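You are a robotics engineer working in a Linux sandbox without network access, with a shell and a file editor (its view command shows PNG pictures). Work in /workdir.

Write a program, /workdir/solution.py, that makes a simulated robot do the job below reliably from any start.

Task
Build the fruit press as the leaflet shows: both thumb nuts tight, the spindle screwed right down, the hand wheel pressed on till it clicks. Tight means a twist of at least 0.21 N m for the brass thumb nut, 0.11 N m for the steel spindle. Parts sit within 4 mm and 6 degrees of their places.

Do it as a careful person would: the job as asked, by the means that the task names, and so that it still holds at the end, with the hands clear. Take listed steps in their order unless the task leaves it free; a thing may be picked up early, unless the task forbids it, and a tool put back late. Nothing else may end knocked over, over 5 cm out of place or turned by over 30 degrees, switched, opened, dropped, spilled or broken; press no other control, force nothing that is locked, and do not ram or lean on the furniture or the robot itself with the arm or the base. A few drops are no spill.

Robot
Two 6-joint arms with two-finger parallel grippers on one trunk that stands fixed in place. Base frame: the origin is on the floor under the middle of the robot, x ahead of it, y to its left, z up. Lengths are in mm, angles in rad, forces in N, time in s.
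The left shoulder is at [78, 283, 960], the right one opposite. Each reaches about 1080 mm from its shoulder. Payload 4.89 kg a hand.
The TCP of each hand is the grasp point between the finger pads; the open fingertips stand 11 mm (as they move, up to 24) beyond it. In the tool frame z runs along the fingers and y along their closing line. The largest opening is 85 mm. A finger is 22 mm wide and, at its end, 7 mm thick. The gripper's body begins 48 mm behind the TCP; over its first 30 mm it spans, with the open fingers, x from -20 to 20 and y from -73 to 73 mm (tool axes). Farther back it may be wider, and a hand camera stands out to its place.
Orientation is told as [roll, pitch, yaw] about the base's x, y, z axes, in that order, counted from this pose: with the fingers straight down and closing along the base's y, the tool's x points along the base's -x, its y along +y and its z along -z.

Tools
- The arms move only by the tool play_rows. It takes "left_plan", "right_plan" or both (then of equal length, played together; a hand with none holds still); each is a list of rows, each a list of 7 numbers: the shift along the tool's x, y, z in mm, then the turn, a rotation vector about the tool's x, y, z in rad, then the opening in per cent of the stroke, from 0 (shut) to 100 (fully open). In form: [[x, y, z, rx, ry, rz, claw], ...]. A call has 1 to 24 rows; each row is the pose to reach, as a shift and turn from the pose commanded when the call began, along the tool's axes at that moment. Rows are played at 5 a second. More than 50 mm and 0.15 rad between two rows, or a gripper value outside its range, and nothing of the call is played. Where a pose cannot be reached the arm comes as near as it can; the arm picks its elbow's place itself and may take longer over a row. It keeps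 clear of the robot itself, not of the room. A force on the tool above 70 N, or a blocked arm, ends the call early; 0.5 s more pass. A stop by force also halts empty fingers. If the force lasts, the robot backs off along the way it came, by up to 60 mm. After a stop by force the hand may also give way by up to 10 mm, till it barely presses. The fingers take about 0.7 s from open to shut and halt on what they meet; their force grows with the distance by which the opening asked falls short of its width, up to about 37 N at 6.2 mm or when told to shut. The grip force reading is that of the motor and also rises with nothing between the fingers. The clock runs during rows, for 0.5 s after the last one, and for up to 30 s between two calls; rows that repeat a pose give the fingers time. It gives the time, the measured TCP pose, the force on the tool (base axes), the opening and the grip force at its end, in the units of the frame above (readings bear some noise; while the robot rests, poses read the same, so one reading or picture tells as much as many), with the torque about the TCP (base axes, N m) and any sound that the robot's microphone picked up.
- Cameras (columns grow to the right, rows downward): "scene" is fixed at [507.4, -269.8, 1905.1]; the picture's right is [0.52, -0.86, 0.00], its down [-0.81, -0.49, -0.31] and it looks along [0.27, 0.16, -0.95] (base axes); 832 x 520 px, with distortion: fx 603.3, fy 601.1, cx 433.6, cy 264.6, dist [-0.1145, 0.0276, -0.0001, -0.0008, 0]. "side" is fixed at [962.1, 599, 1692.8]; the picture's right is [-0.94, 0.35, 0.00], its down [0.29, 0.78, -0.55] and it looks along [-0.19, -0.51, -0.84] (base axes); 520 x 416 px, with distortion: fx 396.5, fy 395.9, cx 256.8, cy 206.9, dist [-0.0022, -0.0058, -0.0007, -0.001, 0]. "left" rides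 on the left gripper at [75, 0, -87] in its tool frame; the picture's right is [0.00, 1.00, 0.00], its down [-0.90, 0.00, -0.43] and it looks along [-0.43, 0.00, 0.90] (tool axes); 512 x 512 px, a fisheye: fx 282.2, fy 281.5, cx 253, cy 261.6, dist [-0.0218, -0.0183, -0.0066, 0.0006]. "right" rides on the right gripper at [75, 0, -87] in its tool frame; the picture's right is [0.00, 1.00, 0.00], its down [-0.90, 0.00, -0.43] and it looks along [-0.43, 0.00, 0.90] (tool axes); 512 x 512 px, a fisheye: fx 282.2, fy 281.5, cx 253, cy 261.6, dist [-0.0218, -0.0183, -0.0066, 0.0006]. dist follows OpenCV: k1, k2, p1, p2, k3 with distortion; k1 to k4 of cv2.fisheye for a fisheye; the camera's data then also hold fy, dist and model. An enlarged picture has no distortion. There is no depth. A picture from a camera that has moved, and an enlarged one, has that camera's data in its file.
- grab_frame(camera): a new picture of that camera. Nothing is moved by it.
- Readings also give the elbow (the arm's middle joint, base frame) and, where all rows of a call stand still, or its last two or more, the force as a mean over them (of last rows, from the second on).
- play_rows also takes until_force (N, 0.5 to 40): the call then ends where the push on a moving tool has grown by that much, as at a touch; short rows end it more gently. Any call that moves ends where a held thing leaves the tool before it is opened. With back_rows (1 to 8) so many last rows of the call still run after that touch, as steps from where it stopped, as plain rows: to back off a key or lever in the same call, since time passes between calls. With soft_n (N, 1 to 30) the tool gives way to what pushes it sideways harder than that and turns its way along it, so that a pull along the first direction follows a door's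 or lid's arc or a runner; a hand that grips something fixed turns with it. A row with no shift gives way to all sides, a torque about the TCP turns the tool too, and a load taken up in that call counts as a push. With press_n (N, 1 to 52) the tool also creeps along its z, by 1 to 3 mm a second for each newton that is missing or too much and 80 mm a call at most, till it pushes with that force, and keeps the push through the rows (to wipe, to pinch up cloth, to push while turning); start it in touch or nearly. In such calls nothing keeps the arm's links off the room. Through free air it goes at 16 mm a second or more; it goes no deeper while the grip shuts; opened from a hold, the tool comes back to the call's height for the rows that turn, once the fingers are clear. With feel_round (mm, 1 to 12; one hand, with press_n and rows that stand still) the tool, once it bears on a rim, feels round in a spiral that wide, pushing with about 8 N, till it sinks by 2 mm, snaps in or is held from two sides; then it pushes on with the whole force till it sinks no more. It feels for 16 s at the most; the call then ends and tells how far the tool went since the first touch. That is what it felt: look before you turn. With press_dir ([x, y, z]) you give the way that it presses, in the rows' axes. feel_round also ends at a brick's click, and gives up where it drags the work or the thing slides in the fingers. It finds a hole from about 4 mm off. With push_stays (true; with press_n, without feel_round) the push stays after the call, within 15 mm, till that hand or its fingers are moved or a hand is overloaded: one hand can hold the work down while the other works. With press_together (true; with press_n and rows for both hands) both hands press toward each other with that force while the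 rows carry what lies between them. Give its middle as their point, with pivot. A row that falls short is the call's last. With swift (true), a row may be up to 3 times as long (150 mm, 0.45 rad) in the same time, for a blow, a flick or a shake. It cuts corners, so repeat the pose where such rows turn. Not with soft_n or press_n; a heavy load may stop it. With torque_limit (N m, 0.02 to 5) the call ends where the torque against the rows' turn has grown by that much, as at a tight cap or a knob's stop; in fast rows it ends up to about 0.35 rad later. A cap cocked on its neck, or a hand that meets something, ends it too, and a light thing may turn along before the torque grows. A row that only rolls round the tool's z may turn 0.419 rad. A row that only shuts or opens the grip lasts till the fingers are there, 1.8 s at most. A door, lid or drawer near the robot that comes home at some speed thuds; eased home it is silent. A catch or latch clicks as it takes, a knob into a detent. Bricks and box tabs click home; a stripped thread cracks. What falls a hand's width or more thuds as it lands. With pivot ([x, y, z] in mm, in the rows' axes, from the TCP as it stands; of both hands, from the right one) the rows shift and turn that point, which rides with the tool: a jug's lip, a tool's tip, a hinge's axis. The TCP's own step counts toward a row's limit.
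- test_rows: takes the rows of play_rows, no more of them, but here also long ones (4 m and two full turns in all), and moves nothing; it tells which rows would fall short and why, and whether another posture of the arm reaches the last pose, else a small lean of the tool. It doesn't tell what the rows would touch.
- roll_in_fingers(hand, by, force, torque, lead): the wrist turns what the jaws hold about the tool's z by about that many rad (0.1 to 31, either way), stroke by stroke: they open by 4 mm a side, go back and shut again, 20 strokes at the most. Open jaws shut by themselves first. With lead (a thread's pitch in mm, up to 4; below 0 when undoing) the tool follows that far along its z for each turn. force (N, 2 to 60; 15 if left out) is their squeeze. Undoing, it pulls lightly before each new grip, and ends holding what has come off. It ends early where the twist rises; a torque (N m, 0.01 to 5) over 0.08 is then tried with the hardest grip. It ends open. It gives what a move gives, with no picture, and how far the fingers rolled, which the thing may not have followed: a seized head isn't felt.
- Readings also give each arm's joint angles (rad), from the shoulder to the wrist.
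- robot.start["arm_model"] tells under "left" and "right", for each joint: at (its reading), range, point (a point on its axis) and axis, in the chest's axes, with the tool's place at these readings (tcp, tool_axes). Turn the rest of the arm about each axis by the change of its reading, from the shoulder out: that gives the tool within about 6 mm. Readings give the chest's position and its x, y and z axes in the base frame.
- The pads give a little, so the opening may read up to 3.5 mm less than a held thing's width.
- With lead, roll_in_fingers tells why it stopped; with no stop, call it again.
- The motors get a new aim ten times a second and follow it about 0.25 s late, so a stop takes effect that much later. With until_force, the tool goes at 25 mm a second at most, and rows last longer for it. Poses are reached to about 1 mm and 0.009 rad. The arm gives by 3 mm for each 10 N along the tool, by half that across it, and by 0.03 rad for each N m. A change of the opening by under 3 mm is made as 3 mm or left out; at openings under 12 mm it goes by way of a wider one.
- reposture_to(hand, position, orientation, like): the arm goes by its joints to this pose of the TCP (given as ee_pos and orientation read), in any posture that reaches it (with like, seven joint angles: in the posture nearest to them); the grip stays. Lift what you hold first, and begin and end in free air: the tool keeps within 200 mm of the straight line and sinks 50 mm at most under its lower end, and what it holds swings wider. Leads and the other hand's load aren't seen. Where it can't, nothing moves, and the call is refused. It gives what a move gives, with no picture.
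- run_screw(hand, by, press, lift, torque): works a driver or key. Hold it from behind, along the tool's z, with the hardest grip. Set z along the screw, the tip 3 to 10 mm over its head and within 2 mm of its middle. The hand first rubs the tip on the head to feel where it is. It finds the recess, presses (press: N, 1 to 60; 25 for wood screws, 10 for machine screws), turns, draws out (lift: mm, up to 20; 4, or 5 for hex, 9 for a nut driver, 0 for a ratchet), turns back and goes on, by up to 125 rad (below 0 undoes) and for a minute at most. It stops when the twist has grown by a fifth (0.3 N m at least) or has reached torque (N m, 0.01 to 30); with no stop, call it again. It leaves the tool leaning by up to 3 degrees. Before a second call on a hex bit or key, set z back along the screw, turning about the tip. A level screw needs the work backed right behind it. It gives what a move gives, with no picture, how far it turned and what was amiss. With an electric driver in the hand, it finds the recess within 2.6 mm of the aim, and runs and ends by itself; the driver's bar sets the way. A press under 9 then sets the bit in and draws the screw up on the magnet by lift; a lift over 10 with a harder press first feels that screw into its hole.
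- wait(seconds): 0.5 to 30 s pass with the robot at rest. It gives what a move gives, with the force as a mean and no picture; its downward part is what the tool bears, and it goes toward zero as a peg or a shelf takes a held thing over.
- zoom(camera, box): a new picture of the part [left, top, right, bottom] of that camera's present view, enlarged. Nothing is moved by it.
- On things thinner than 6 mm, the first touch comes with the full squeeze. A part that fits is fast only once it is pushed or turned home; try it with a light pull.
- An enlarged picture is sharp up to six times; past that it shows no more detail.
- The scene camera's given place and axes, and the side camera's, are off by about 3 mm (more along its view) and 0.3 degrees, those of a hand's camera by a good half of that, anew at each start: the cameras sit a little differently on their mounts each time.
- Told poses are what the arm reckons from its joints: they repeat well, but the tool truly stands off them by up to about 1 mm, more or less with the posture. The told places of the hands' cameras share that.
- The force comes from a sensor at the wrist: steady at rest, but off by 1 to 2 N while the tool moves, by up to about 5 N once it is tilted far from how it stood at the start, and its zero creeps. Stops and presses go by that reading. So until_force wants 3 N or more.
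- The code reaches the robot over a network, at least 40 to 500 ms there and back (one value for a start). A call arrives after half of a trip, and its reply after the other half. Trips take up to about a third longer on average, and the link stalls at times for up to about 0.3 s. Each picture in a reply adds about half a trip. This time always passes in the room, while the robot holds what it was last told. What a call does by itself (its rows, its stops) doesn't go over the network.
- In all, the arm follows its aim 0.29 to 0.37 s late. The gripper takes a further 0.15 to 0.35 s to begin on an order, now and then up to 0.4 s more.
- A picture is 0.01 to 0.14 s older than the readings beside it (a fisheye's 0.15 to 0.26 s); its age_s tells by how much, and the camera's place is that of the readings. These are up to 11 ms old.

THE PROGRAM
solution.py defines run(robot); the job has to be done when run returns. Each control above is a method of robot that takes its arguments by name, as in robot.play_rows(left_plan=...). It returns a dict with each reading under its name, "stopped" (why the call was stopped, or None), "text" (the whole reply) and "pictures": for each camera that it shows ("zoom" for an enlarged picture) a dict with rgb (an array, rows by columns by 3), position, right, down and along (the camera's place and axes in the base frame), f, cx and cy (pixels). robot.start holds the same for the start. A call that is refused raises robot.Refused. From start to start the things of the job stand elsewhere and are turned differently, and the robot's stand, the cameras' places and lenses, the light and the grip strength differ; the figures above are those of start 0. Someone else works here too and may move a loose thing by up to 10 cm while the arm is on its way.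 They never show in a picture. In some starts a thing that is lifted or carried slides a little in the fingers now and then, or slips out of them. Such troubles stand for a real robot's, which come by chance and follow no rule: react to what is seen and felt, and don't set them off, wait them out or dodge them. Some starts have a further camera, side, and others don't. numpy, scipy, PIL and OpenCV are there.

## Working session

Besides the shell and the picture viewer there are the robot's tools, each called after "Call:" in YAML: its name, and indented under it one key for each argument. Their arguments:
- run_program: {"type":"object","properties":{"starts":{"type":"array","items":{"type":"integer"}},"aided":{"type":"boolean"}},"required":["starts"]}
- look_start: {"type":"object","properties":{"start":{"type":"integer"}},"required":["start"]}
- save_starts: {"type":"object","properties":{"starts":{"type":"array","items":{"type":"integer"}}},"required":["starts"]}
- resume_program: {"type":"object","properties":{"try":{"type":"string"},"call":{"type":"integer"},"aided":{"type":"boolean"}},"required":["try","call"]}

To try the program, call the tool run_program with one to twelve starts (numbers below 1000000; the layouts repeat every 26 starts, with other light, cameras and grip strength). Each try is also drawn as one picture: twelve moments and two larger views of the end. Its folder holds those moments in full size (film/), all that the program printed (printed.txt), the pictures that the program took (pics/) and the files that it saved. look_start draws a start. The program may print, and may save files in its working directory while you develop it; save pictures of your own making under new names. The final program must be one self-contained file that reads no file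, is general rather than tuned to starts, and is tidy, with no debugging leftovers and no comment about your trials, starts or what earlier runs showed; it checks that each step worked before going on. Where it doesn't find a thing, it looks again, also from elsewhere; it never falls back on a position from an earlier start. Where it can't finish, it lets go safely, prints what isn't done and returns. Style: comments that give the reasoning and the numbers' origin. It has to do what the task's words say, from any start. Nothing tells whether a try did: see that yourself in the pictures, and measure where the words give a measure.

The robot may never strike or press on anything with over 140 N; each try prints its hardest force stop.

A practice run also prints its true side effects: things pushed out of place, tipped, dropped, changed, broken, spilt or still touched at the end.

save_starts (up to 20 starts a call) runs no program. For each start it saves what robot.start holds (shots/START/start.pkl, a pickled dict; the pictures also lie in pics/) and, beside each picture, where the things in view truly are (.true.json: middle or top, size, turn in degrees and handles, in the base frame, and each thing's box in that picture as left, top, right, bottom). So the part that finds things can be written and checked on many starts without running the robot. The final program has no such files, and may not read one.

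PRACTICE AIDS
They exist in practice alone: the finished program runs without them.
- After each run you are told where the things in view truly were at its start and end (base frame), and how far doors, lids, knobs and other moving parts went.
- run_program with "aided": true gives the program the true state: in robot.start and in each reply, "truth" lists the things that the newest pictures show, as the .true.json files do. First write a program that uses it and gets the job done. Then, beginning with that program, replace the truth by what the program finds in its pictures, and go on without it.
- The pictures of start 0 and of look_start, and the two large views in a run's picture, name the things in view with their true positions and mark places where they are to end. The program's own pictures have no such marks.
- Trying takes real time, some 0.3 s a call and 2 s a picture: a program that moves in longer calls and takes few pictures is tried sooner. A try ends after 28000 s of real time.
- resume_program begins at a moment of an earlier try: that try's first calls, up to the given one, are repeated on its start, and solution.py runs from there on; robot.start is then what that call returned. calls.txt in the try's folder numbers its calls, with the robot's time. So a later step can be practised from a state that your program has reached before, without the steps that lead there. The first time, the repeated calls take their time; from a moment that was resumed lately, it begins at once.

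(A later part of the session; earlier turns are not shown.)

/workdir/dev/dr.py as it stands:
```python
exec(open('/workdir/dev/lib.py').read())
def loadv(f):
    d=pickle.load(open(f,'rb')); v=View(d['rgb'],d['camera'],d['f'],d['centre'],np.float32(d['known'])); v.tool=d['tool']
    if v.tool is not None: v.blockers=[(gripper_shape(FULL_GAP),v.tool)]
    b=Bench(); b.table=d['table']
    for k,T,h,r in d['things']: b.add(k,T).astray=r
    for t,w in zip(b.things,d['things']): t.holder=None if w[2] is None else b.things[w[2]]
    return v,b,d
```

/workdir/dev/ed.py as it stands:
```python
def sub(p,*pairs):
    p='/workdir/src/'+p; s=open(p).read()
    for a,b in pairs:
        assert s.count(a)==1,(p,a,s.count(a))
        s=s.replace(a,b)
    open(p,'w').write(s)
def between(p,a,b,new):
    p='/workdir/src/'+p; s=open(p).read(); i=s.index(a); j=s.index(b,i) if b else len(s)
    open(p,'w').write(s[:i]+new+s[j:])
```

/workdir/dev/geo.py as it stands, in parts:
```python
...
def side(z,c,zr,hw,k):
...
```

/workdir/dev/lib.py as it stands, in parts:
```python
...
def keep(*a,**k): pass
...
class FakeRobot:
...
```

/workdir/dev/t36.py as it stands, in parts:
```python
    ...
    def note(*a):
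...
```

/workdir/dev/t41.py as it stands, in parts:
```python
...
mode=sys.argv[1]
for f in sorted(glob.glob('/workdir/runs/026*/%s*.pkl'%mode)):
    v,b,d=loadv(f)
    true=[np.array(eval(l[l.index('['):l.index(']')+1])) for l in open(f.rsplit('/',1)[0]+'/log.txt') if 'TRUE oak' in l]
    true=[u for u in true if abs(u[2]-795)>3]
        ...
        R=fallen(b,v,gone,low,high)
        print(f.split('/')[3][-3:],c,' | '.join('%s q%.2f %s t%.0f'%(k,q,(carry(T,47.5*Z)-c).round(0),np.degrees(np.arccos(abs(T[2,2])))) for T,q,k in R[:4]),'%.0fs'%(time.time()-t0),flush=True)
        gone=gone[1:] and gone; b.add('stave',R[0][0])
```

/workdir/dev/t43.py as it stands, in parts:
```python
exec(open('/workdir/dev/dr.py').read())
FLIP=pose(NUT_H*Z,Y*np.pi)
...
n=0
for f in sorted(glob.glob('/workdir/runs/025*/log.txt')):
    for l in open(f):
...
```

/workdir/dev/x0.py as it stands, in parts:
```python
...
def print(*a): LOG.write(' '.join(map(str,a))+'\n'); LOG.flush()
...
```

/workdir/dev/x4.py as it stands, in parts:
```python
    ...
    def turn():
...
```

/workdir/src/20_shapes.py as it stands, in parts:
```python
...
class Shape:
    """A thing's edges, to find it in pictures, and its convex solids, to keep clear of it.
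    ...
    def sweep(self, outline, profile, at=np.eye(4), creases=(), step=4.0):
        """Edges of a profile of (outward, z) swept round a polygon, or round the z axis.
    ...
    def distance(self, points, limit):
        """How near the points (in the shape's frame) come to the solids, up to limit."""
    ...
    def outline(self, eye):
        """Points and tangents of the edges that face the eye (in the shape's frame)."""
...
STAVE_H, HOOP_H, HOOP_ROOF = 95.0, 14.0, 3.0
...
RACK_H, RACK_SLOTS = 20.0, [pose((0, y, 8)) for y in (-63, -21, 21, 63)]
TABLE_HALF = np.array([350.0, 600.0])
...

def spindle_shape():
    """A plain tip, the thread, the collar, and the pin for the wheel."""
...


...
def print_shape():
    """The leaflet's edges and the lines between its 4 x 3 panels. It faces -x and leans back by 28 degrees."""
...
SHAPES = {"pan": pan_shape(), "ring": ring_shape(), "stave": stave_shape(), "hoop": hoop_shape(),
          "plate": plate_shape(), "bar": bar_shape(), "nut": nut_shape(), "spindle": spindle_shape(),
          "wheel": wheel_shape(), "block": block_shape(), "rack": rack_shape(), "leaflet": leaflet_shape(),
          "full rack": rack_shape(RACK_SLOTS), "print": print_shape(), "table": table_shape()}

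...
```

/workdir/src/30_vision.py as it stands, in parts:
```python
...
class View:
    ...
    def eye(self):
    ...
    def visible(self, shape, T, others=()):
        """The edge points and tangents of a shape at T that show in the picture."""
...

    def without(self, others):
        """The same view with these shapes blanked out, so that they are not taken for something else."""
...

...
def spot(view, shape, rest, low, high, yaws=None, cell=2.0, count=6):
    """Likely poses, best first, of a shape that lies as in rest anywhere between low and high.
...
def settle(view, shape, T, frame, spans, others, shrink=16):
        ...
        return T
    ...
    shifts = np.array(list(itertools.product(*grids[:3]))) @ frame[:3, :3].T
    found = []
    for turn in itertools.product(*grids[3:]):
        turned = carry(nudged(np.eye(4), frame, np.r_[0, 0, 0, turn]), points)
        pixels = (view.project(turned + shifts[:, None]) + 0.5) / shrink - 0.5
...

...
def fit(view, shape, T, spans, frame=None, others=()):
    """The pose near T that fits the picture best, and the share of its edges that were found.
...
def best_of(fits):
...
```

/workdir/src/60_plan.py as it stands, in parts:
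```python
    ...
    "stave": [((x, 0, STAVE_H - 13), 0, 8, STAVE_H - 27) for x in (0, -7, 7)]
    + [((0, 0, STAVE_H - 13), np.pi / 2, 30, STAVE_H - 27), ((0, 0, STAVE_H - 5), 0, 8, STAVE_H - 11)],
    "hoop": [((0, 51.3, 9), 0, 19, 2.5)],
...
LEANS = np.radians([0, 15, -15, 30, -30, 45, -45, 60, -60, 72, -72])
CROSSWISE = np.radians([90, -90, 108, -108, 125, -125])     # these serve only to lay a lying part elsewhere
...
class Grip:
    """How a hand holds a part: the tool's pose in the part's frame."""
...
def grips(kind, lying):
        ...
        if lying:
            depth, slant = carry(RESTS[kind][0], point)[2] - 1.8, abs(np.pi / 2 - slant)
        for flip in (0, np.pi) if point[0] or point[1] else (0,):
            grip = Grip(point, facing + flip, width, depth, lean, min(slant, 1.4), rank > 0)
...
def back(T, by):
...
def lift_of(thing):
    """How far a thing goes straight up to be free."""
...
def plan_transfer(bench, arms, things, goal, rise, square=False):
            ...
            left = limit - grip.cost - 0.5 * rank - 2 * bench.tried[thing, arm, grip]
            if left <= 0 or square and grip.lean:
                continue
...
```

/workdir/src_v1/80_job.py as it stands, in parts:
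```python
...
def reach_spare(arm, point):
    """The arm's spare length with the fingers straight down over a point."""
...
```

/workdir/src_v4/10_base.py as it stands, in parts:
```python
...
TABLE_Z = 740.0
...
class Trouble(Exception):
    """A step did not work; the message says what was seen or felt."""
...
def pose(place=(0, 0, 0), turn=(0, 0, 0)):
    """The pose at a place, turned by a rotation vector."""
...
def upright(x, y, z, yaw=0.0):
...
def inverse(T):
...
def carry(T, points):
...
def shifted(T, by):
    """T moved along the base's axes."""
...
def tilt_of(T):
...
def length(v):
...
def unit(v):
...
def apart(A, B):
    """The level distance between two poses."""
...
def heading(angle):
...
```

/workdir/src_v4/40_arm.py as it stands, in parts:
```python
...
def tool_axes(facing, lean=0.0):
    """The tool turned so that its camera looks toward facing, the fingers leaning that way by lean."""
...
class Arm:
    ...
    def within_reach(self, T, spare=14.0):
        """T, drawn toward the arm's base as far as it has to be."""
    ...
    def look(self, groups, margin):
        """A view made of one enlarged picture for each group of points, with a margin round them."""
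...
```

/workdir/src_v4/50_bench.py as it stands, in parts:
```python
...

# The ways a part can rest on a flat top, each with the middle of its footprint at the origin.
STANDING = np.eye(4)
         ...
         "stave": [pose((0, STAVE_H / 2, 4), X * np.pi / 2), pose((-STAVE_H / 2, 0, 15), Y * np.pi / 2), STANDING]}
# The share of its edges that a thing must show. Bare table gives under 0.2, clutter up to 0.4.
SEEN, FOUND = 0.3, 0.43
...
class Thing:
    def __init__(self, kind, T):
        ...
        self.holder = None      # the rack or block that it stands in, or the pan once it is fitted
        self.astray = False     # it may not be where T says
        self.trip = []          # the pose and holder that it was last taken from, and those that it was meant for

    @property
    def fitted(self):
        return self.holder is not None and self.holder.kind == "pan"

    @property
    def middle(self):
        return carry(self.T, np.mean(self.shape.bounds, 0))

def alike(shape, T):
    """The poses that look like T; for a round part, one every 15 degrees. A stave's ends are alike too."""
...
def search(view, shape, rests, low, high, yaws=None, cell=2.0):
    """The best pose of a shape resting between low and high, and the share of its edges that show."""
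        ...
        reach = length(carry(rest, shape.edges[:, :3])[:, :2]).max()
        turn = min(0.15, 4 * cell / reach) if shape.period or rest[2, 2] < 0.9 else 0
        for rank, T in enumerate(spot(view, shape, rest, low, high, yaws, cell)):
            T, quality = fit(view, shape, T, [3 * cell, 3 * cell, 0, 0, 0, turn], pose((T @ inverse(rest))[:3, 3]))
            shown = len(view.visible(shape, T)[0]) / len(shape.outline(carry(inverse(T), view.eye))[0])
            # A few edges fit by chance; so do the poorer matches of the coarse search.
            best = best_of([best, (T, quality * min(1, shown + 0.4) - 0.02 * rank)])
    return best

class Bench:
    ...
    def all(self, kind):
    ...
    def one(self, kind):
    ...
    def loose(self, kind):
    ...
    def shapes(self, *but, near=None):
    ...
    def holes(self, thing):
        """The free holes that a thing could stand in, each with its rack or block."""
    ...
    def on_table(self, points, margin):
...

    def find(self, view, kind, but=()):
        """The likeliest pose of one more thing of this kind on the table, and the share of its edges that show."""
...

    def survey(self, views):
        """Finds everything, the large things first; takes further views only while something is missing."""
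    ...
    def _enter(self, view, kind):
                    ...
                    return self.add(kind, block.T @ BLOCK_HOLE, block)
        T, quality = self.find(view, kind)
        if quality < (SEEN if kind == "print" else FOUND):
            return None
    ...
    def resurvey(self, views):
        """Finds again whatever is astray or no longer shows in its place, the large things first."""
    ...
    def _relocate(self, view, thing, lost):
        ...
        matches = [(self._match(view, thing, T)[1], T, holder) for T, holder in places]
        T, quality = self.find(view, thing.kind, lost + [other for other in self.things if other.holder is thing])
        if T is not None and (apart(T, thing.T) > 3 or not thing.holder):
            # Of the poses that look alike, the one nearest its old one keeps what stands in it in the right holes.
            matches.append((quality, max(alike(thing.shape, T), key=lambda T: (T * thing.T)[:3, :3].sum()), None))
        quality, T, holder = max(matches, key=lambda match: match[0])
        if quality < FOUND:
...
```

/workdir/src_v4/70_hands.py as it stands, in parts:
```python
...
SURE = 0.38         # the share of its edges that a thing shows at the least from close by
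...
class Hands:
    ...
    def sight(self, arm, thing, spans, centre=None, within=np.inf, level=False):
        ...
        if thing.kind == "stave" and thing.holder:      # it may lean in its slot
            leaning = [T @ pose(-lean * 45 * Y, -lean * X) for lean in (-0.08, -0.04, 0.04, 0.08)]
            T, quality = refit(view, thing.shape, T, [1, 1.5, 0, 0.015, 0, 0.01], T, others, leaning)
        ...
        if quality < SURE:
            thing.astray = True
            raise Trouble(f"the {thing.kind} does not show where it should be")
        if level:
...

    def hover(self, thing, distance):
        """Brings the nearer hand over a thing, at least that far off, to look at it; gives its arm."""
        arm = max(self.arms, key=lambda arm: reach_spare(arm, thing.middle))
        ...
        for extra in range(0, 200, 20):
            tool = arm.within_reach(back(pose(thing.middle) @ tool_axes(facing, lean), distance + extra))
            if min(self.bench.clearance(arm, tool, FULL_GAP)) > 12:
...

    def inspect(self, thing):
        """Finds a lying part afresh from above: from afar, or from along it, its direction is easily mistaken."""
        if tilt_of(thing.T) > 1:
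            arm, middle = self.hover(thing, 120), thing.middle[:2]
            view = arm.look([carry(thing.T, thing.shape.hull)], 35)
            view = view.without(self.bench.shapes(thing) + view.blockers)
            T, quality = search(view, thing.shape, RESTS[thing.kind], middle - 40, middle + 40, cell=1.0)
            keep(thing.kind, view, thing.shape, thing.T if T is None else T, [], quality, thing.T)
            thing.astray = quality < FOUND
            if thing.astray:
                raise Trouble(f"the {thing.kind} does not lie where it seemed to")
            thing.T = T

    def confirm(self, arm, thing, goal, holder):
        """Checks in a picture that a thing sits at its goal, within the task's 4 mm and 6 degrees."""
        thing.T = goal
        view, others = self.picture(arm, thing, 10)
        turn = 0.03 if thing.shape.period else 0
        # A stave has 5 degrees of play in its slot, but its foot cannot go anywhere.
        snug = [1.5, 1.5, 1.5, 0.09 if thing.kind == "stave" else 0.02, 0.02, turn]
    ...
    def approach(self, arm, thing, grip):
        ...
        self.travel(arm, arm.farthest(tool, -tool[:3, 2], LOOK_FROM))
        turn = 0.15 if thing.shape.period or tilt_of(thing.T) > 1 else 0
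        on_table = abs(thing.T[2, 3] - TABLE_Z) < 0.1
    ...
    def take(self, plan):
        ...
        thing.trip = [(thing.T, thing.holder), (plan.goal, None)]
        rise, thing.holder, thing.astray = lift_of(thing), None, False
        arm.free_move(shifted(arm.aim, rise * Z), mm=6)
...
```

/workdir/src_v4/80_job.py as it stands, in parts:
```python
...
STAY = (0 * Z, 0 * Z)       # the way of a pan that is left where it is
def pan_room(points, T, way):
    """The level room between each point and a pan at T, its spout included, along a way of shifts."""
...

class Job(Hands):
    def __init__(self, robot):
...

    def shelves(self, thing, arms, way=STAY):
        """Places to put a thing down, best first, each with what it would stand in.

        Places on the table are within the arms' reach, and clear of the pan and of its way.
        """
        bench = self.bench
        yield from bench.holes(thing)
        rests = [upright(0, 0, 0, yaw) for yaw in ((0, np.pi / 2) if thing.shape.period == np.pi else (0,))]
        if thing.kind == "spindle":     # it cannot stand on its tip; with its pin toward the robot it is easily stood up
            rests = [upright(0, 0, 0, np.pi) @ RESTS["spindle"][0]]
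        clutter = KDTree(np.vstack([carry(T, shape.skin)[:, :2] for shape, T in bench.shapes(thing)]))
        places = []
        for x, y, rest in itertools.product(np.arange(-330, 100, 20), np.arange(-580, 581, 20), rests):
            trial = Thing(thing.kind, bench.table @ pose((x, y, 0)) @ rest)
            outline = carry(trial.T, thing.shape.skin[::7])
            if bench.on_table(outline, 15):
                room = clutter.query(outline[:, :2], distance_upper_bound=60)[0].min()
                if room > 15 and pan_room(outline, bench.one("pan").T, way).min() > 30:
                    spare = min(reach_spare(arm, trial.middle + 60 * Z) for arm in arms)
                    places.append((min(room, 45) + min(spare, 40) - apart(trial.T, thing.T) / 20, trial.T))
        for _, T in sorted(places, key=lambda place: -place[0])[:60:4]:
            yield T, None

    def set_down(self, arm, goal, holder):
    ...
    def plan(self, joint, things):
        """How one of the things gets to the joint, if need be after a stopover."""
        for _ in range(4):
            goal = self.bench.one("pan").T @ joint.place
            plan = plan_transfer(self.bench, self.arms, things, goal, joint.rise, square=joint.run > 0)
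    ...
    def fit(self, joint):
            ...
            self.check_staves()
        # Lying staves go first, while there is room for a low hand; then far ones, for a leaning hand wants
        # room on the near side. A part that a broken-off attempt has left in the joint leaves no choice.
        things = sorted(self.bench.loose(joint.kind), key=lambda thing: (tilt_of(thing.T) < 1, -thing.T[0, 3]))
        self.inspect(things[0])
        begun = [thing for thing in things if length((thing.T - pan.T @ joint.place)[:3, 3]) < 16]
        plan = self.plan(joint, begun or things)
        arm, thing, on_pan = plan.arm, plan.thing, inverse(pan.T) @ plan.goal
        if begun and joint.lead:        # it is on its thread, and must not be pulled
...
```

```bash
cd /workdir && python3 - <<'E'
exec(open('dev/ed.py').read())
sub('20_shapes.py',
('''def spindle_shape():''','''def hub_shape():
    """Only the end of a nut's hub."""
    return Shape().sweep(None, [(6.7, 0), (7.7, 0), (7.7, 1)], creases=[1], step=1.5)


def spindle_shape():'''),
('"print": print_shape(), "table"','"hub": hub_shape(), "print": print_shape(), "table"'))
sub('30_vision.py',
('''    def without(self, others):''','''    def weight(self, shape, T, others=()):
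        """How much a match counts: in full if 60 % of the outline shows, for a few edges fit by chance."""
        return min(1, 0.4 + len(self.visible(shape, T, others)[0]) / len(shape.outline(carry(inverse(T), self.eye))[0]))

    def without(self, others):'''))
between('50_bench.py','# The ways a part can rest','# The share of its edges that a thing must','''def resting(kind, degrees, axis=Y, height=0.0):
    """A part tipped by that much, its lowest point at a height and the middle of its footprint over the origin."""
    T = pose(turn=np.radians(degrees) * axis)
    points = carry(T, SHAPES[kind].edges[:, :3])
    return shifted(T, height * Z - np.r_[(points.min(0) + points.max(0))[:2] / 2, points[:, 2].min()])


# The ways that parts rest on a flat top, the likeliest first; all others only stand. The spindle lies on its
# collar, or on the collar's edge and its tip; the plate on its disc's edge and its stem. A stave may lie with
# one end on something, or with both.
STANDING, UPSIDE_DOWN = np.eye(4), resting("nut", 180)
RESTS = collections.defaultdict(lambda: [STANDING], {
    "spindle": [resting("spindle", 90), resting("spindle", 77)],
    "plate": [STANDING, resting("plate", 109)],
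    "nut": [STANDING, resting("nut", 90)],
    "stave": [resting("stave", 90, X), resting("stave", 90), STANDING,
              *(resting("stave", degrees, X, height) for degrees, height in ((72, 0), (72, RACK_H), (50, RACK_H / 2)))],
})
''')
sub('50_bench.py',
('''        self.astray = False     # it may not be where T says
''','''        self.astray = False     # it may not be where T says
        self.dropped = False    # it has slipped out of the fingers, and may have come to rest in any way
'''),
('''        turn = min(0.15, 4 * cell / reach) if shape.period or rest[2, 2] < 0.9 else 0''','''        turn = min(0.15, 4 * cell / reach) if shape.period or rest is not STANDING else 0'''),
('''            shown = len(view.visible(shape, T)[0]) / len(shape.outline(carry(inverse(T), view.eye))[0])
            # A few edges fit by chance; so do the poorer matches of the coarse search.
            best = best_of([best, (T, quality * min(1, shown + 0.4) - 0.02 * rank)])
''','''            # The poorer matches of the coarse search, and the less likely rests, more often fit by chance.
            best = best_of([best, (T, quality * view.weight(shape, T) - 0.02 * rank - 0.05 * (rest is not rests[0]))])
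'''),
('''        T, quality = self.find(view, kind)
''','''        T, quality = self.find(view, kind, RESTS[kind][:1], *self.region(view))
'''),
('''        T, quality = self.find(view, thing.kind, lost + [other for other in self.things if other.holder is thing])
        if T is not None and (apart(T, thing.T) > 3 or not thing.holder):
            # Of the poses that look alike, the one nearest its old one keeps what stands in it in the right holes.
            matches.append((quality, max(alike(thing.shape, T), key=lambda T: (T * thing.T)[:3, :3].sum()), None))
''','''        T, quality, holder = self.find_again(view, thing, lost, *self.region(view))
        if T is not None and (apart(T, thing.T) > 3 or not thing.holder):
            # So many poses are tried for a stave that one of them has to be clearly better than a known place.
            matches.append((quality - 0.1 * (thing.kind == "stave" and quality > FOUND + 0.1), T, holder))
'''))
between('50_bench.py','    def find(self, view, kind','    def survey(','''    def region(self, view):
        """The corners of the part of the table that a view covers."""
        low, high = self.table[:2, 3] - TABLE_HALF + 12, self.table[:2, 3] + TABLE_HALF - 12
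        if view.tool is None:
            return low, high
        return np.maximum(low, view.eye[:2] - 300), np.minimum(high, view.eye[:2] + 380)

    def blanked(self, view, but):
        return view.without(self.shapes(*but) + view.blockers + [(SHAPES["table"], self.table)])

    def find(self, view, kind, rests, low, high, but=()):
        """The likeliest pose of one more thing of this kind on the table, and the share of its edges that show."""
        yaws = np.arange(-0.6, 0.6, 0.03) if kind == "print" else None        # the leaflet faces the robot
        cell = 1.0 if max(high - low) < 100 else {"print": 4.0, "pan": 4.0}.get(kind, 2.0)
        T, quality = search(self.blanked(view, but), SHAPES[kind], rests, low, high, yaws, cell)
        note("find", kind, T, quality)
        return T, quality

    def find_stave(self, view, low, high, but):
        """As find, for a fallen stave. It may lean on things or stand on a rack, so it is fitted in all six ways."""
        shape, others = SHAPES["stave"], self.shapes(*but)
        view = self.blanked(view, [*but, *self.all("rack"), self.one("pan")])

        def rated(T, quality):
            """Less for a pose that floats, or that cuts into something."""
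            skin = carry(T, shape.skin)
            room = min(skin[:, 2].min() - TABLE_Z, *(other.distance(carry(inverse(at), skin), 9) for other, at in others))
            return T, quality * view.weight(shape, T, others) - 0.04 * max(0, abs(room) - 2)

        found = [rated(*fit(view, shape, T, [6, 6, 0, 0, 0, 0.15], pose(carry(T, STAVE_H / 2 * Z)), others))
                 for rest in RESTS["stave"] for T in spot(view, shape, rest, low, high, count=4)]
        for rack, slot, lean in itertools.product(self.all("rack"), RACK_SLOTS, (-0.36, -0.18, 0, 0.18, 0.36)):
            stood = rack.T @ slot @ pose(turn=lean * X)
            if (np.abs(stood[:2, 3] - (low + high) / 2) < (high - low) / 2 + 40).all():
                on_top = shifted(stood, (RACK_H - slot[2, 3] + 4 * abs(lean)) * Z)
                found.append(rated(*fit(view, shape, on_top, [16, 21, 0, 0.09, 0, 0.2], others=others)))
                if abs(lean) < 0.2:
                    found.append(rated(*fit(view, shape, stood, [2, 2, 0, 0.09, 0, 0.03], others=others)))
        for T, quality in sorted(found, key=lambda pair: -pair[1])[:8]:
            for scale in (1, 0.5, 0.3):     # it is least sure along the line of sight
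                frame = pose(carry(T, STAVE_H / 2 * Z))
                along = unit(frame[:3, 3] - view.eye)
                across = unit(np.cross(view.camera[:3, 1], along))
                frame[:3, :3] = np.c_[across, np.cross(along, across), along]
                T, quality = fit(view, shape, T, scale * np.array([3, 3, 14, 0.2, 0.2, 0.08]), frame, others)
            found.append(rated(T, quality - 0.05))
        note("find stave", *best_of(found))
        return best_of(found)

    def find_again(self, view, thing, lost, low, high):
        """As find, for a known thing that may have fallen; also gives the holder that it then stands in."""
        if thing.kind == "stave":
            T, quality = self.find_stave(view, low, high, lost)
            T = max(alike(thing.shape, T), key=lambda T: T[2, 2])
            return T, quality, next((rack for hole, rack in self.holes(thing) if length((T - hole)[:3, 3]) < 6), None)
        contents = [other for other in self.things if other.holder is thing]
        T, quality = self.find(view, thing.kind, RESTS[thing.kind], low, high, lost + contents)
        if T is not None and contents:      # of the poses that look alike, this one keeps them in the right holes
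            T = max(alike(thing.shape, T), key=lambda T: (T * thing.T)[:3, :3].sum())
        return T, quality, None

''')
sub('60_plan.py',
('''    + [((0, 0, STAVE_H - 13), np.pi / 2, 30, STAVE_H - 27), ((0, 0, STAVE_H - 5), 0, 8, STAVE_H - 11)],''',
 '''    + [((0, y, STAVE_H - 13), np.pi / 2, 30, STAVE_H - 27) for y in (0, 9)] + [((0, 0, STAVE_H - 5), 0, 8, STAVE_H - 11)],'''),
('''    found = []
    leans = [*LEANS, *CROSSWISE] if lying else LEANS
''','''    if kind == "nut" and lying:
        # It is turned over by two quarter turns, standing on its edge between them. Leaning by 60 degrees
        # and aimed over its middle, the pads cover its rim and stay 2 mm over the table at both ends of a turn.
        found = [Grip((0, 0, 15.5), 0, 29, 13.5, -np.pi / 3, np.pi / 3, False) for _ in range(2)]
        found[0].pose = inverse(UPSIDE_DOWN) @ found[0].pose
        return found
    found = []
    leans = [*LEANS, *CROSSWISE] if lying else LEANS
'''),
('''            depth, slant = carry(RESTS[kind][0], point)[2] - 1.8, abs(np.pi / 2 - slant)
''','''            rest = next(rest for rest in RESTS[kind] if rest is not STANDING)
            depth, slant = carry(rest, point[2] * Z)[2] - 1.8, abs(tilt_of(rest) - slant)
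'''))
between('70_hands.py','    def inspect(','    def confirm(','''    def inspect(self, thing):
        """Finds a fallen part afresh from above: from afar, the way that it lies is easily mistaken."""
        if tilt_of(thing.T) < 1 and not (thing.dropped and thing.kind in ("stave", "nut")):
            return
        arm, middle = self.hover(thing, 120), thing.middle[:2]
        view = arm.look([carry(thing.T, thing.shape.hull)], 35)
        T, quality, holder = self.bench.find_again(view, thing, [thing], middle - 40, middle + 40)
        keep(thing.kind, view, thing.shape, thing.T if T is None else T, [], quality, thing.T)
        thing.astray = quality < FOUND
        if thing.astray:
            raise Trouble(f"the {thing.kind} does not lie where it seemed to")
        if thing.kind == "nut" and tilt_of(T) < 1:      # upside down it has the same outline, but its hub shows
            turned = fit(view, thing.shape, T @ UPSIDE_DOWN, [3, 3, 0, 0, 0, 0])[0]
            note("hub", fit(view, SHAPES["hub"], turned, [0.5, 0.5, 0, 0, 0, 0])[1])
            if fit(view, SHAPES["hub"], turned, [0.5, 0.5, 0, 0, 0, 0])[1] > SURE:
                T = turned
        thing.T, thing.holder = T, holder

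''')
sub('70_hands.py',
('''for lean in (-0.08, -0.04, 0.04, 0.08)]''','''for lean in (-0.13, -0.08, -0.04, 0.04, 0.08, 0.13)]'''),
('''        turn = 0.15 if thing.shape.period or tilt_of(thing.T) > 1 else 0''','''        turn = 0.15 if thing.shape.period or abs(thing.T[2, 2]) < 0.9 else 0'''),
('''        rise, thing.holder, thing.astray = lift_of(thing), None, False''','''        rise, thing.holder, thing.astray, thing.dropped = lift_of(thing), None, False, False'''),
('''            thing.astray = True
        arm.set_gap''','''            thing.astray, thing.dropped = True, not arm.grips
        arm.set_gap'''))
sub('80_job.py',
('''            rests = [upright(0, 0, 0, np.pi) @ RESTS["spindle"][0]]
''','''            rests = [upright(0, 0, 0, np.pi) @ RESTS["spindle"][0]]
        if thing.kind == "nut" and thing.T[2, 2] < -0.7:        # upside down, it goes on its edge first
            rests = [upright(0, 0, 0, yaw) @ RESTS["nut"][1] for yaw in np.arange(4) * np.pi / 2]
'''),
('''        # Lying staves go first, while there is room for a low hand; then far ones, for a leaning hand wants
        # room on the near side. A part that a broken-off attempt has left in the joint leaves no choice.
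        things = sorted(self.bench.loose(joint.kind), key=lambda thing: (tilt_of(thing.T) < 1, -thing.T[0, 3]))
        self.inspect(things[0])
        begun = [thing for thing in things if length((thing.T - pan.T @ joint.place)[:3, 3]) < 16]
        plan = self.plan(joint, begun or things)
''','''        # A part that a broken-off attempt has left in the joint leaves no choice. Fallen ones go first, while
        # there is room for a low hand; then far ones, for a leaning hand wants room on the near side.
        things = sorted(self.bench.loose(joint.kind), key=lambda thing: (not thing.dropped, -thing.T[0, 3]))
        begun = [thing for thing in things if length((thing.T - pan.T @ joint.place)[:3, 3]) < 16]
        if not begun:
            self.inspect(things[0])
        plan = self.plan(joint, begun or things)
'''))
E
grep -n "tilt_of" src/*.py
```

```text
src/10_base.py:64:def tilt_of(T):
src/60_plan.py:55:            depth, slant = carry(rest, point[2] * Z)[2] - 1.8, abs(tilt_of(rest) - slant)
src/60_plan.py:137:        for grip, arm in itertools.product(grips(thing.kind, tilt_of(thing.T) > 1), arms):
src/70_hands.py:113:        if tilt_of(thing.T) < 1 and not (thing.dropped and thing.kind in ("stave", "nut")):
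src/70_hands.py:122:        if thing.kind == "nut" and tilt_of(T) < 1:      # upside down it has the same outline, but its hub shows
src/80_job.py:227:            note("PULL", self.strain(pan.T), pull and (np.array(pull[0])[1:, :2].tolist(), [thing.kind for thing in pull[1]], pull[2].side, int(np.degrees(np.pi - tilt_of(pull[3])))))
src/80_job.py:283:        if tilt_of(goal) > 1:       # it may roll
```

```bash
cd /workdir && python3 - <<'E'
exec(open('dev/ed.py').read())
sub('50_bench.py',
('''    @property
    def middle(self):''','''    @property
    def fallen(self):
        """Whether it lies, or may: a dropped stave or nut comes to rest in ways that look alike from afar."""
        return tilt_of(self.T) > 0.2 or self.dropped and self.kind in ("stave", "nut")

    @property
    def middle(self):'''),
('''# it has slipped out of the fingers, and may have come to rest in any way''','''# it has slipped out of the fingers'''))
sub('70_hands.py',
('''        if tilt_of(thing.T) < 1 and not (thing.dropped and thing.kind in ("stave", "nut")):
''','''        if not thing.fallen:
'''))
sub('80_job.py',('(not thing.dropped, -thing.T[0, 3])','(not thing.fallen, -thing.T[0, 3])'))
E
cat > dev/t44.py <<'E'
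exec(open('/workdir/dev/dr.py').read())
mode=sys.argv[1]
for f in sorted(glob.glob('/workdir/runs/026*/%s*.pkl'%mode)):
    v,b,d=loadv(f)
    alltrue=[np.array(eval(l[l.index('['):l.index(']')+1])) for l in open(f.rsplit('/',1)[0]+'/log.txt') if 'TRUE oak' in l]
    gone=[s for s in b.all('stave') if s.astray and min(length(s.middle-u) for u in alltrue)>9]
    if mode=='close':
        if 'stave' not in d['target']['name']: continue
        b.things=[t for t in b.things if (not t.astray or t.kind=='stave') and t not in gone[1:]]
        c=np.array(d['target']['centre']); t0=time.time(); mid=c[:2]+[7,-5]
        T,q,h=b.find_again(v,gone[0],gone[:1],mid-40,mid+40)
        print(f.split('/')[3][-3:],c,d['target']['tilt'],'q%.2f %s t%.0f'%(q,(carry(T,47.5*Z)-c).round(0),np.degrees(tilt_of(T))),h and h.kind,'%.0fs'%(time.time()-t0),flush=True)
    else:
        t0=time.time(); was=[t for t in b.things if t.astray]
        try: b.resurvey([v])
        except Trouble as e: print(e)
        true=[(l.split('[')[0].split()[-1],np.array(eval(l[l.index('['):l.index(']')+1])),l.split()[-1]) for l in open(f.rsplit('/',1)[0]+'/log.txt') if 'TRUE' in l]
        o=[]
        for t in was:
            L=[(length(t.middle-u),u,tl) for k,u,tl in true if k==t.kind]
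            if L:
                e,u,tl=min(L,key=lambda x:x[0])
                if e>6 or float(tl)>3: o.append('%s e%.0f t%.0f/%s%s'%(t.kind,e,np.degrees(tilt_of(t.T)),tl,'H' if t.holder else ''))
        print(f.split('/')[3][-3:],o,'%.0fs'%(time.time()-t0),flush=True)
E
python3 dev/t44.py close & python3 dev/t44.py scene > /tmp/sc.txt; wait; cat /tmp/sc.txt
```

```text
105 [886.  11. 755.] 90 q0.71 [0. 0. 0.] t90 None 7s
107 [928. 186. 807.] 23 q0.67 [-1.  0.  1.] t23 None 12s
108 [797.  33. 783.] 70 q0.77 [ 0. -0. -0.] t69 None 7s
108 [908. 189. 809.] 13 q0.40 [ 12.  14. -65.] t90 None 9s
110 [686.   5. 744.] 90 q0.49 [0. 1. 0.] t90 None 7s
115 [734.  57. 744.] 90 q0.50 [-0. -2.  0.] t90 None 8s
116 [854. 154. 755.] 90 q0.71 [0. 0. 0.] t90 None 6s
104 ['nut e1 t0/180'] 36s
105 ['stave e13 t0/0', 'stave e4 t88/90', 'bar e2 t0/180', 'spindle e1 t77/78'] 33s
106 [] 32s
107 ['stave e15 t3/0', 'stave e28 t72/0', 'bar e6 t0/0', 'nut e2 t0/180', 'nut e4 t0/180'] 30s
108 ['stave e13 t4/0', 'stave e13 t4/0'] 31s
not found again: nut
109 ['hoop e13 t0/0', 'nut e3 t0/180', 'nut e194 t0/180'] 35s
110 ['stave e3 t90/90', 'stave e14 t8/8', 'stave e14 t8/8', 'nut e4 t0/180', 'nut e4 t0/180'] 30s
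111 ['stave e13 t0/0', 'stave e13 t8/8', 'nut e2 t0/180'] 26s
114 ['spindle e8 t77/90'] 38s
115 ['stave e17 t0/0H', 'stave e30 t72/8', 'spindle e2 t90/90'] 36s
not found again: stave
116 ['stave e4 t87/90', 'stave e6 t0/8H', 'hoop e11 t0/0', 'nut e2 t0/180', 'nut e2 t0/180', 'spindle e1 t77/78'] 44s
117 ['plate e4 t109/109'] 46s
```

```bash
cd /workdir && python3 - <<'E'
exec(open('dev/ed.py').read())
sub('70_hands.py',
('''    def hover(self, thing, distance):
        """Brings the nearer hand over a thing, at least that far off, to look at it; gives its arm."""''',
'''    def hover(self, thing, distance, roll=0.0):
        """Brings the nearer hand over a thing, at least that far off, to look at it; gives its arm."""'''),
('''            tool = arm.within_reach(back(pose(thing.middle) @ tool_axes(facing, lean), distance + extra))''',
'''            tool = pose(thing.middle) @ tool_axes(facing, lean) @ pose(turn=roll * Z)
            tool = arm.within_reach(back(tool, distance + extra))'''),
('''        arm, middle = self.hover(thing, 120), thing.middle[:2]
        view = arm.look([carry(thing.T, thing.shape.hull)], 35)
        T, quality, holder = self.bench.find_again(view, thing, [thing], middle - 40, middle + 40)
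        keep(thing.kind, view, thing.shape, thing.T if T is None else T, [], quality, thing.T)
        thing.astray = quality < FOUND
        if thing.astray:
            raise Trouble(f"the {thing.kind} does not lie where it seemed to")
''','''        middle = thing.middle[:2]
        for roll in (0, 1.3, -1.3):     # this swings the camera round to other sides of it
            view = self.hover(thing, 120, roll).look([carry(thing.T, thing.shape.hull)], 35)
            T, quality, holder = self.bench.find_again(view, thing, [thing], middle - 40, middle + 40)
            keep(thing.kind, view, thing.shape, thing.T if T is None else T, [], quality, thing.T)
            thing.astray = quality < FOUND
            if not thing.astray:
                break
        else:
            raise Trouble(f"the {thing.kind} does not lie where it seemed to")
'''))
E
cat dev/t36.py; ls runs/025_start60/*.pkl | grep bench | tr '\n' ' '
```

```text
exec(open('/workdir/dev/lib.py').read())
# offline: spindle lying anywhere near its place, at the spindle step
rng=np.random.default_rng(int(sys.argv[1]))
for run,s in [r.split(':') for r in sys.argv[2:]]:
  s=int(s); calls=sorted(int(f.split('bench')[1][:-4]) for f in glob.glob(f'/workdir/runs/{int(run):03d}_start{s}/bench*.pkl'))
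  ns=dict(globals()); exec(open('/workdir/dev/dbg.py').read(),ns)
  D=[pickle.load(open(f'/workdir/runs/{int(run):03d}_start{s}/bench{c}.pkl','rb')) for c in calls]
  d=([d for d in D if d['parts'][-2] is None] or [None])[-1]
  if d is None: continue
  for k in range(4):
    job=Job(FakeRobot(s%26)); ns['load_bench'](job,d); b=job.bench; pan=b.one('pan'); out=[]; t0=time.time(); C=[0]
    for j in job.steps[:-2]:
        if not j.done: j.part=b.loose(j.kind)[0]; j.part.T=shifted(pan.T@j.place,-j.run*Z); j.part.holder=pan
    sp=b.one('spindle'); m=sp.middle.copy()
    while True:
        p=m[:2]+heading(rng.uniform(0,7))[:2]*rng.uniform(40,100); sp.T=upright(*p,TABLE_Z,rng.uniform(0,6.28))@RESTS['spindle'][0]; sp.holder=None
        P=carry(sp.T,sp.shape.skin)
        if b.on_table(P,20) and min(sh.distance(carry(inverse(T),P),30) for sh,T in b.shapes(sp))>15: break
    out.append('%s %.0f'%(p.round(),np.degrees(np.arctan2(sp.T[1,2],sp.T[0,2]))))
    def note(*a):
        if a[0]=='cost': C[0]=a[1]
    def tag(p): return f'{p.arm.side[0]}{int(round(np.degrees(p.grip.lean)))}'+(f'c{C[0]:.0f}' if C[0]>5 else '')
    def take(p): job.last=p
    def set_down(arm,goal,holder): job.last.thing.T=goal; job.last.thing.holder=holder; out.append(('BLOCK-' if holder else 'LAY%s-'%job.last.thing.middle[:2].round())+tag(job.last))
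    job.take=take; job.set_down=set_down
    try: out.append(tag(job.plan(job.steps[-2],[sp])))
    except Trouble as e: out.append('FAIL '+str(e))
    print(s,' '.join(out),'%.0fs'%(time.time()-t0),flush=True)
runs/025_start60/bench106.pkl runs/025_start60/bench126.pkl runs/025_start60/bench159.pkl runs/025_start60/bench175.pkl runs/025_start60/bench195.pkl runs/025_start60/bench213.pkl runs/025_start60/bench243.pkl runs/025_start60/bench260.pkl runs/025_start60/bench277.pkl runs/025_start60/bench305.pkl runs/025_start60/bench333.pkl runs/025_start60/bench382.pkl runs/025_start60/bench399.pkl runs/025_start60/bench49.pkl runs/025_start60/bench69.pkl runs/025_start60/bench88.pkl 
```

```bash
cd /workdir && cat > dev/t45.py <<'E'
exec(open('/workdir/dev/lib.py').read())
# offline: a fallen part anywhere near its place, at its step.  t45.py kind seed run:start...
kind=sys.argv[1]; rng=np.random.default_rng(int(sys.argv[2]))
for run,s in [r.split(':') for r in sys.argv[3:]]:
  s=int(s); calls=sorted(int(f.split('bench')[1][:-4]) for f in glob.glob(f'/workdir/runs/{int(run):03d}_start{s}/bench*.pkl'))
  ns=dict(globals()); exec(open('/workdir/dev/dbg.py').read(),ns)
  D=[pickle.load(open(f'/workdir/runs/{int(run):03d}_start{s}/bench{c}.pkl','rb')) for c in calls]
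  for k in range(3):
    step={'nut':12+k%2,'plate':10,'stave':int(rng.integers(1,9))}[kind]
    d=([d for d in D if d['parts'][step] is None] or [None])[-1]
    job=Job(FakeRobot(s%26)); ns['load_bench'](job,d); b=job.bench; pan=b.one('pan'); out=[]; t0=time.time(); C=[0]
    sp=b.loose(kind)[0]; m=sp.middle.copy()
    while True:
        rest={'nut':UPSIDE_DOWN,'plate':RESTS['plate'][1],'stave':RESTS['stave'][rng.integers(0,2)]}[kind]
        p=m[:2]+heading(rng.uniform(0,7))[:2]*rng.uniform(0,100); sp.T=upright(*p,TABLE_Z,rng.uniform(0,6.28))@rest; sp.holder=None
        P=carry(sp.T,sp.shape.skin)
        if b.on_table(P,10) and min(sh.distance(carry(inverse(T),P),30) for sh,T in b.shapes(sp))>3: break
    out.append('%d %s %.0f'%(step,p.round(),np.degrees(np.arctan2(sp.T[1,2],sp.T[0,2]))))
    def note(*a):
        if a[0]=='cost': C[0]=a[1]
    def tag(p): return f'{p.arm.side[0]}{int(round(np.degrees(p.grip.lean)))}w{p.grip.width}'+(f'c{C[0]:.0f}' if C[0]>5 else '')
    def take(p): job.last=p
    def set_down(arm,goal,holder): job.last.thing.T=goal; job.last.thing.holder=holder; out.append(('HOLE-' if holder else 'PUT%s t%.0f-'%(job.last.thing.middle[:2].round(),np.degrees(tilt_of(goal))))+tag(job.last))
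    job.take=take; job.set_down=set_down
    try: out.append(tag(job.plan(job.steps[step],[sp])))
    except Trouble as e: out.append('FAIL '+str(e))
    print(s,' '.join(out),'%.0fs'%(time.time()-t0),flush=True)
E
A="25:60 25:67 25:71 25:81 25:84"; B="25:85 25:86 25:87 25:92 25:93"; (timeout 550 python3 dev/t45.py nut 1 $A > /tmp/a.txt 2>&1 &  timeout 550 python3 dev/t45.py nut 2 $B > /tmp/b.txt 2>&1; wait); cat /tmp/a.txt /tmp/b.txt
```

```text
60 12 [670. -77.] -19 PUT[670. -50.] t90-r-60w29c6 FAIL no hand can get at the nut 5s
60 13 [731. -68.] -166 FAIL no hand can get at the nut 6s
60 12 [ 678. -103.] 163 FAIL no hand can get at the nut 13s
67 12 [ 704. -146.] 94 PUT[ 719. -159.] t90-r-60w29c6 FAIL no hand can get at the nut 6s
67 13 [ 759. -217.] -174 PUT[ 719. -159.] t90-r-60w29c6 FAIL no hand can get at the nut 6s
67 12 [ 727. -152.] -170 PUT[ 719. -199.] t90-r-60w29c8 PUT[ 719. -159.] t0-r-60w29c6 l0w29 5s
71 12 [ 678. -400.] -53 FAIL no hand can get at the nut 3s
71 13 [ 628. -440.] -65 PUT[ 620. -248.] t90-r-60w29c6 PUT[ 620. -248.] t0-r-60w29c6 r0w29 5s
71 12 [ 634. -441.] -71 PUT[ 620. -248.] t90-r-60w29c6 PUT[ 620. -248.] t0-r-60w29c6 r0w29 4s
81 12 [ 693. -101.] -50 PUT[ 661. -110.] t90-l-60w29c6 FAIL no hand can get at the nut 5s
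81 13 [ 608. -218.] -59 PUT[ 621. -210.] t90-r-60w29c6 FAIL no hand can get at the nut 6s
81 12 [625. -83.] -70 PUT[621. -89.] t90-l-60w29c6 PUT[621. -90.] t0-r-60w29c6 r0w29 4s
84 12 [ 652. -370.] -38 PUT[ 618. -180.] t90-r-60w29c6 PUT[ 618. -180.] t0-l-60w29c8 r0w29 4s
84 13 [ 627. -414.] -118 PUT[ 618. -260.] t90-r-60w29c6 PUT[ 618. -260.] t0-r-60w29c6 r0w29 3s
84 12 [ 641. -429.] -61 PUT[ 618. -180.] t90-r-60w29c6 PUT[ 618. -180.] t0-l-60w29c8 r0w29 3s
85 12 [ 629. -235.] 20 PUT[ 622. -217.] t90-r-60w29c6 PUT[ 622. -217.] t0-l-60w29c6 r0w29 4s
85 13 [ 616. -274.] 54 PUT[ 622. -257.] t90-r-60w29c6 PUT[ 622. -257.] t0-r-60w29c6 r0w29 5s
85 12 [ 621. -260.] -132 PUT[ 622. -217.] t90-r-60w29c6 PUT[ 622. -217.] t0-l-60w29c6 r0w29 4s
86 12 [ 660. -122.] 67 FAIL no hand can get at the nut 11s
86 13 [664. -76.] 73 PUT[691.  -8.] t90-l-60w29c6 FAIL no hand can get at the nut 7s
86 12 [ 661. -168.] -128 PUT[671. -28.] t90-l-60w29c6 FAIL no hand can get at the nut 6s
87 12 [ 628. -171.] -37 PUT[ 622. -142.] t90-r-60w29c6 PUT[ 622. -142.] t0-l-60w29c7 r0w29 4s
87 13 [ 644. -158.] 71 PUT[ 642. -142.] t90-r-60w29c6 FAIL no hand can get at the nut 6s
87 12 [637. -68.] 41 PUT[ 642. -142.] t90-r-60w29c6 FAIL no hand can get at the nut 5s
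92 12 [ 695. -170.] 162 PUT[ 689. -171.] t90-r-60w29c6 FAIL no hand can get at the nut 6s
92 13 [691. 140.] -112 PUT[691. 149.] t90-l-60w29c6 FAIL no hand can get at the nut 7s
92 12 [ 714. -157.] -26 PUT[ 709. -151.] t90-r-60w29c6 FAIL no hand can get at the nut 5s
93 12 [ 749. -305.] 4 PUT[ 720. -221.] t90-r-60w29c6 PUT[ 720. -221.] t0-r-60w29c8 PUT[ 720. -221.] t0-r0w29 PUT[ 720. -221.] t0-r0w29 FAIL no hand can bring the nut to its place 5s
93 13 [ 723. -304.] -7 PUT[ 719. -181.] t90-r-60w29c6 FAIL no hand can get at the nut 3s
93 12 [ 716. -304.] 140 PUT[ 720. -221.] t90-r-60w29c6 PUT[ 720. -221.] t0-r-60w29c8 PUT[ 720. -221.] t0-r0w29 PUT[ 720. -221.] t0-r0w29 FAIL no hand can bring the nut to its place 4s
```

```bash
cd /workdir && python3 - <<'E'
exec(open('dev/ed.py').read())
between('80_job.py','    def shelves(','    def set_down(','''    def shelves(self, thing, arms, way=STAY):
        """Places to put a thing down, best first, each with what it would stand in.

        Places on the table are within the arms' reach, and clear of the pan and of its way.
        """
        bench = self.bench
        yield from bench.holes(thing)
        clutter = KDTree(np.vstack([carry(T, shape.skin)[:, :2] for shape, T in bench.shapes(thing)]))
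        for rest, yaws in shelf_rests(thing):
            places = []
            for x, y, yaw in itertools.product(np.arange(-330, 100, 20), np.arange(-580, 581, 20), yaws):
                trial = Thing(thing.kind, bench.table @ upright(x, y, 0, yaw) @ rest)
                outline = carry(trial.T, thing.shape.skin[::7])
                if bench.on_table(outline, 15):
                    room = clutter.query(outline[:, :2], distance_upper_bound=90)[0].min()
                    if room > 15 and pan_room(outline, bench.one("pan").T, way).min() > 30:
                        spare = min(reach_spare(arm, trial.middle + 60 * Z) for arm in arms)
                        room = min(room, 45 if rest is STANDING else 80)        # a low hand needs more
                        places.append((room + min(spare, 40) - apart(trial.T, thing.T) / 20, trial.T))
            for _, T in sorted(places, key=lambda place: -place[0])[:60:4]:
                yield T, None

''')
sub('80_job.py',
('''class Job(Hands):''','''def shelf_rests(thing):
    """How a part is best put down on the table, each way with the turns worth trying."""
    if thing.kind == "spindle":     # it cannot stand on its tip; with its pin toward the robot it is easily stood up
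        return [(RESTS["spindle"][0], [np.pi])]
    if thing.kind == "nut" and thing.T[2, 2] < -0.7:
        # It is turned over by way of its edge, with its axis across the arm so that the hand gets at both faces.
        return [(RESTS["nut"][1], [np.pi / 2, -np.pi / 2]), (UPSIDE_DOWN, [0])]
    return [(STANDING, [0, np.pi / 2] if thing.shape.period == np.pi else [0])]


class Job(Hands):'''),
('''        for _ in range(4):
            goal = self.bench.one''','''        for _ in range(5):
            goal = self.bench.one'''))
sub('60_plan.py',
('''        found = [Grip((0, 0, 15.5), 0, 29, 13.5, -np.pi / 3, np.pi / 3, False) for _ in range(2)]
        found[0].pose = inverse(UPSIDE_DOWN) @ found[0].pose
        return found
''','''        found = [Grip((0, 0, 15.5), 0, 29, 13.5, -np.pi / 3, np.pi / 3, False) for _ in range(2)]
        found.append(Grip((0, 0, 5), 0, 29, 3.0, 0.0, 0.0, False))      # to get it to where there is room for that
        for grip in found[1:]:
            grip.pose = inverse(UPSIDE_DOWN) @ grip.pose
        return found
'''),
('''            if left <= 0 or square and grip.lean:''','''            if left <= 0 or square and grip.pose[2, 2] > -0.99:'''))
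E
A="25:60 25:67 25:71 25:81 25:84"; B="25:85 25:86 25:87 25:92 25:93"; (timeout 550 python3 dev/t45.py nut 1 $A > /tmp/a.txt 2>&1 &  timeout 550 python3 dev/t45.py nut 2 $B > /tmp/b.txt 2>&1; wait); cat /tmp/a.txt /tmp/b.txt | sed -e 's/w29//g' -e 's/PUT//g' -e 's/\. /,/g'
```

```text
60 12 [670,-77.] -19 [671,-10.] t90-r-60c6 [671,-10.] t0-l-60c6 r0 4s
60 13 [731,-68.] -166 FAIL no hand can get at the nut 26s
60 12 [ 678,-103.] 163 FAIL no hand can get at the nut 132s
67 12 [ 704,-146.] 94 [ 719,-179.] t90-l-60c9 [ 719,-159.] t0-r-60c6 l0 4s
67 13 [ 759,-217.] -174 [ 719,-179.] t90-l-60c9 [ 719,-159.] t0-r-60c6 r0 3s
67 12 [ 727,-152.] -170 [ 719,-179.] t90-l-60c9 [ 719,-159.] t0-r-60c6 l0 4s
71 12 [ 678,-400.] -53 [ 620,-248.] t180-r0 [ 620,-248.] t90-r-60c6 [ 620,-248.] t0-r-60c6 r0 6s
71 13 [ 628,-440.] -65 [ 620,-248.] t90-r-60c6 [ 620,-248.] t0-r-60c6 r0 3s
71 12 [ 634,-441.] -71 [ 620,-248.] t90-r-60c6 [ 620,-248.] t0-r-60c6 r0 3s
81 12 [ 693,-101.] -50 [ 621,-110.] t90-l-60c7 [ 621,-110.] t0-l-60c6 r0 2s
81 13 [ 608,-218.] -59 [ 621,-110.] t90-r-60c6 [ 621,-110.] t0-l-60c6 l0 2s
81 12 [625,-83.] -70 [ 621,-110.] t90-r-60c6 [ 621,-110.] t0-l-60c6 r0 2s
84 12 [ 652,-370.] -38 [619,-60.] t90-r-60c6 [619,-60.] t0-l-60c6 r0 2s
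84 13 [ 627,-414.] -118 [ 618,-260.] t90-r-60c6 [ 618,-260.] t0-r-60c6 r0 2s
84 12 [ 641,-429.] -61 [619,-60.] t90-r-60c6 [619,-60.] t0-l-60c6 r0 2s
85 12 [ 629,-235.] 20 [ 622,-197.] t90-l-60c8 [ 622,-197.] t0-r-60c6 r0 3s
85 13 [ 616,-274.] 54 [ 622,-257.] t90-r-60c6 [ 622,-257.] t0-r-60c6 r0 4s
85 12 [ 621,-260.] -132 [ 622,-197.] t90-r-60c8 [ 622,-197.] t0-r-60c6 r0 4s
86 12 [ 660,-122.] 67 FAIL no hand can get at the nut 129s
86 13 [664,-76.] 73 [671, 12.] t90-r-60c7 [671, 12.] t0-l-60c6 r0 5s
86 12 [ 661,-168.] -128 [671, 12.] t90-r-60c7 [671, 12.] t0-l-60c6 r0 6s
87 12 [ 628,-171.] -37 [622, 38.] t90-r-60c6 [622, 38.] t0-l-60c6 r0 4s
87 13 [ 644,-158.] 71 [ 622,-182.] t90-l-60c6 [ 622,-182.] t0-r-60c6 l0 4s
87 12 [637,-68.] 41 [622, 38.] t90-r-60c6 [622, 38.] t0-l-60c6 r0 4s
92 12 [ 695,-170.] 162 [ 669,-190.] t90-l-60c8 [ 669,-191.] t0-r-60c6 r0 3s
92 13 [691,140.] -112 [671,169.] t90-l-60c8 [671,169.] t0-l-60c6 l0 3s
92 12 [ 714,-157.] -26 [ 669,-170.] t90-l-60c8 [ 669,-171.] t0-r-60c6 r0 4s
93 12 [ 749,-305.] 4 [ 720,-241.] t90-r-60c6 [ 720,-221.] t0-r-60c8 [ 720,-221.] t0-r0 [ 720,-221.] t0-r0 [ 720,-221.] t0-r0 FAIL no hand can bring the nut to its place 5s
93 13 [ 723,-304.] -7 [ 720,-241.] t90-r-60c8 [ 720,-181.] t0-r-60c6 r0 4s
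93 12 [ 716,-304.] 140 [ 720,-241.] t90-r-60c6 [ 720,-221.] t0-r-60c8 [ 720,-221.] t0-r0 [ 720,-221.] t0-r0 [ 720,-221.] t0-r0 FAIL no hand can bring the nut to its place 5s
```

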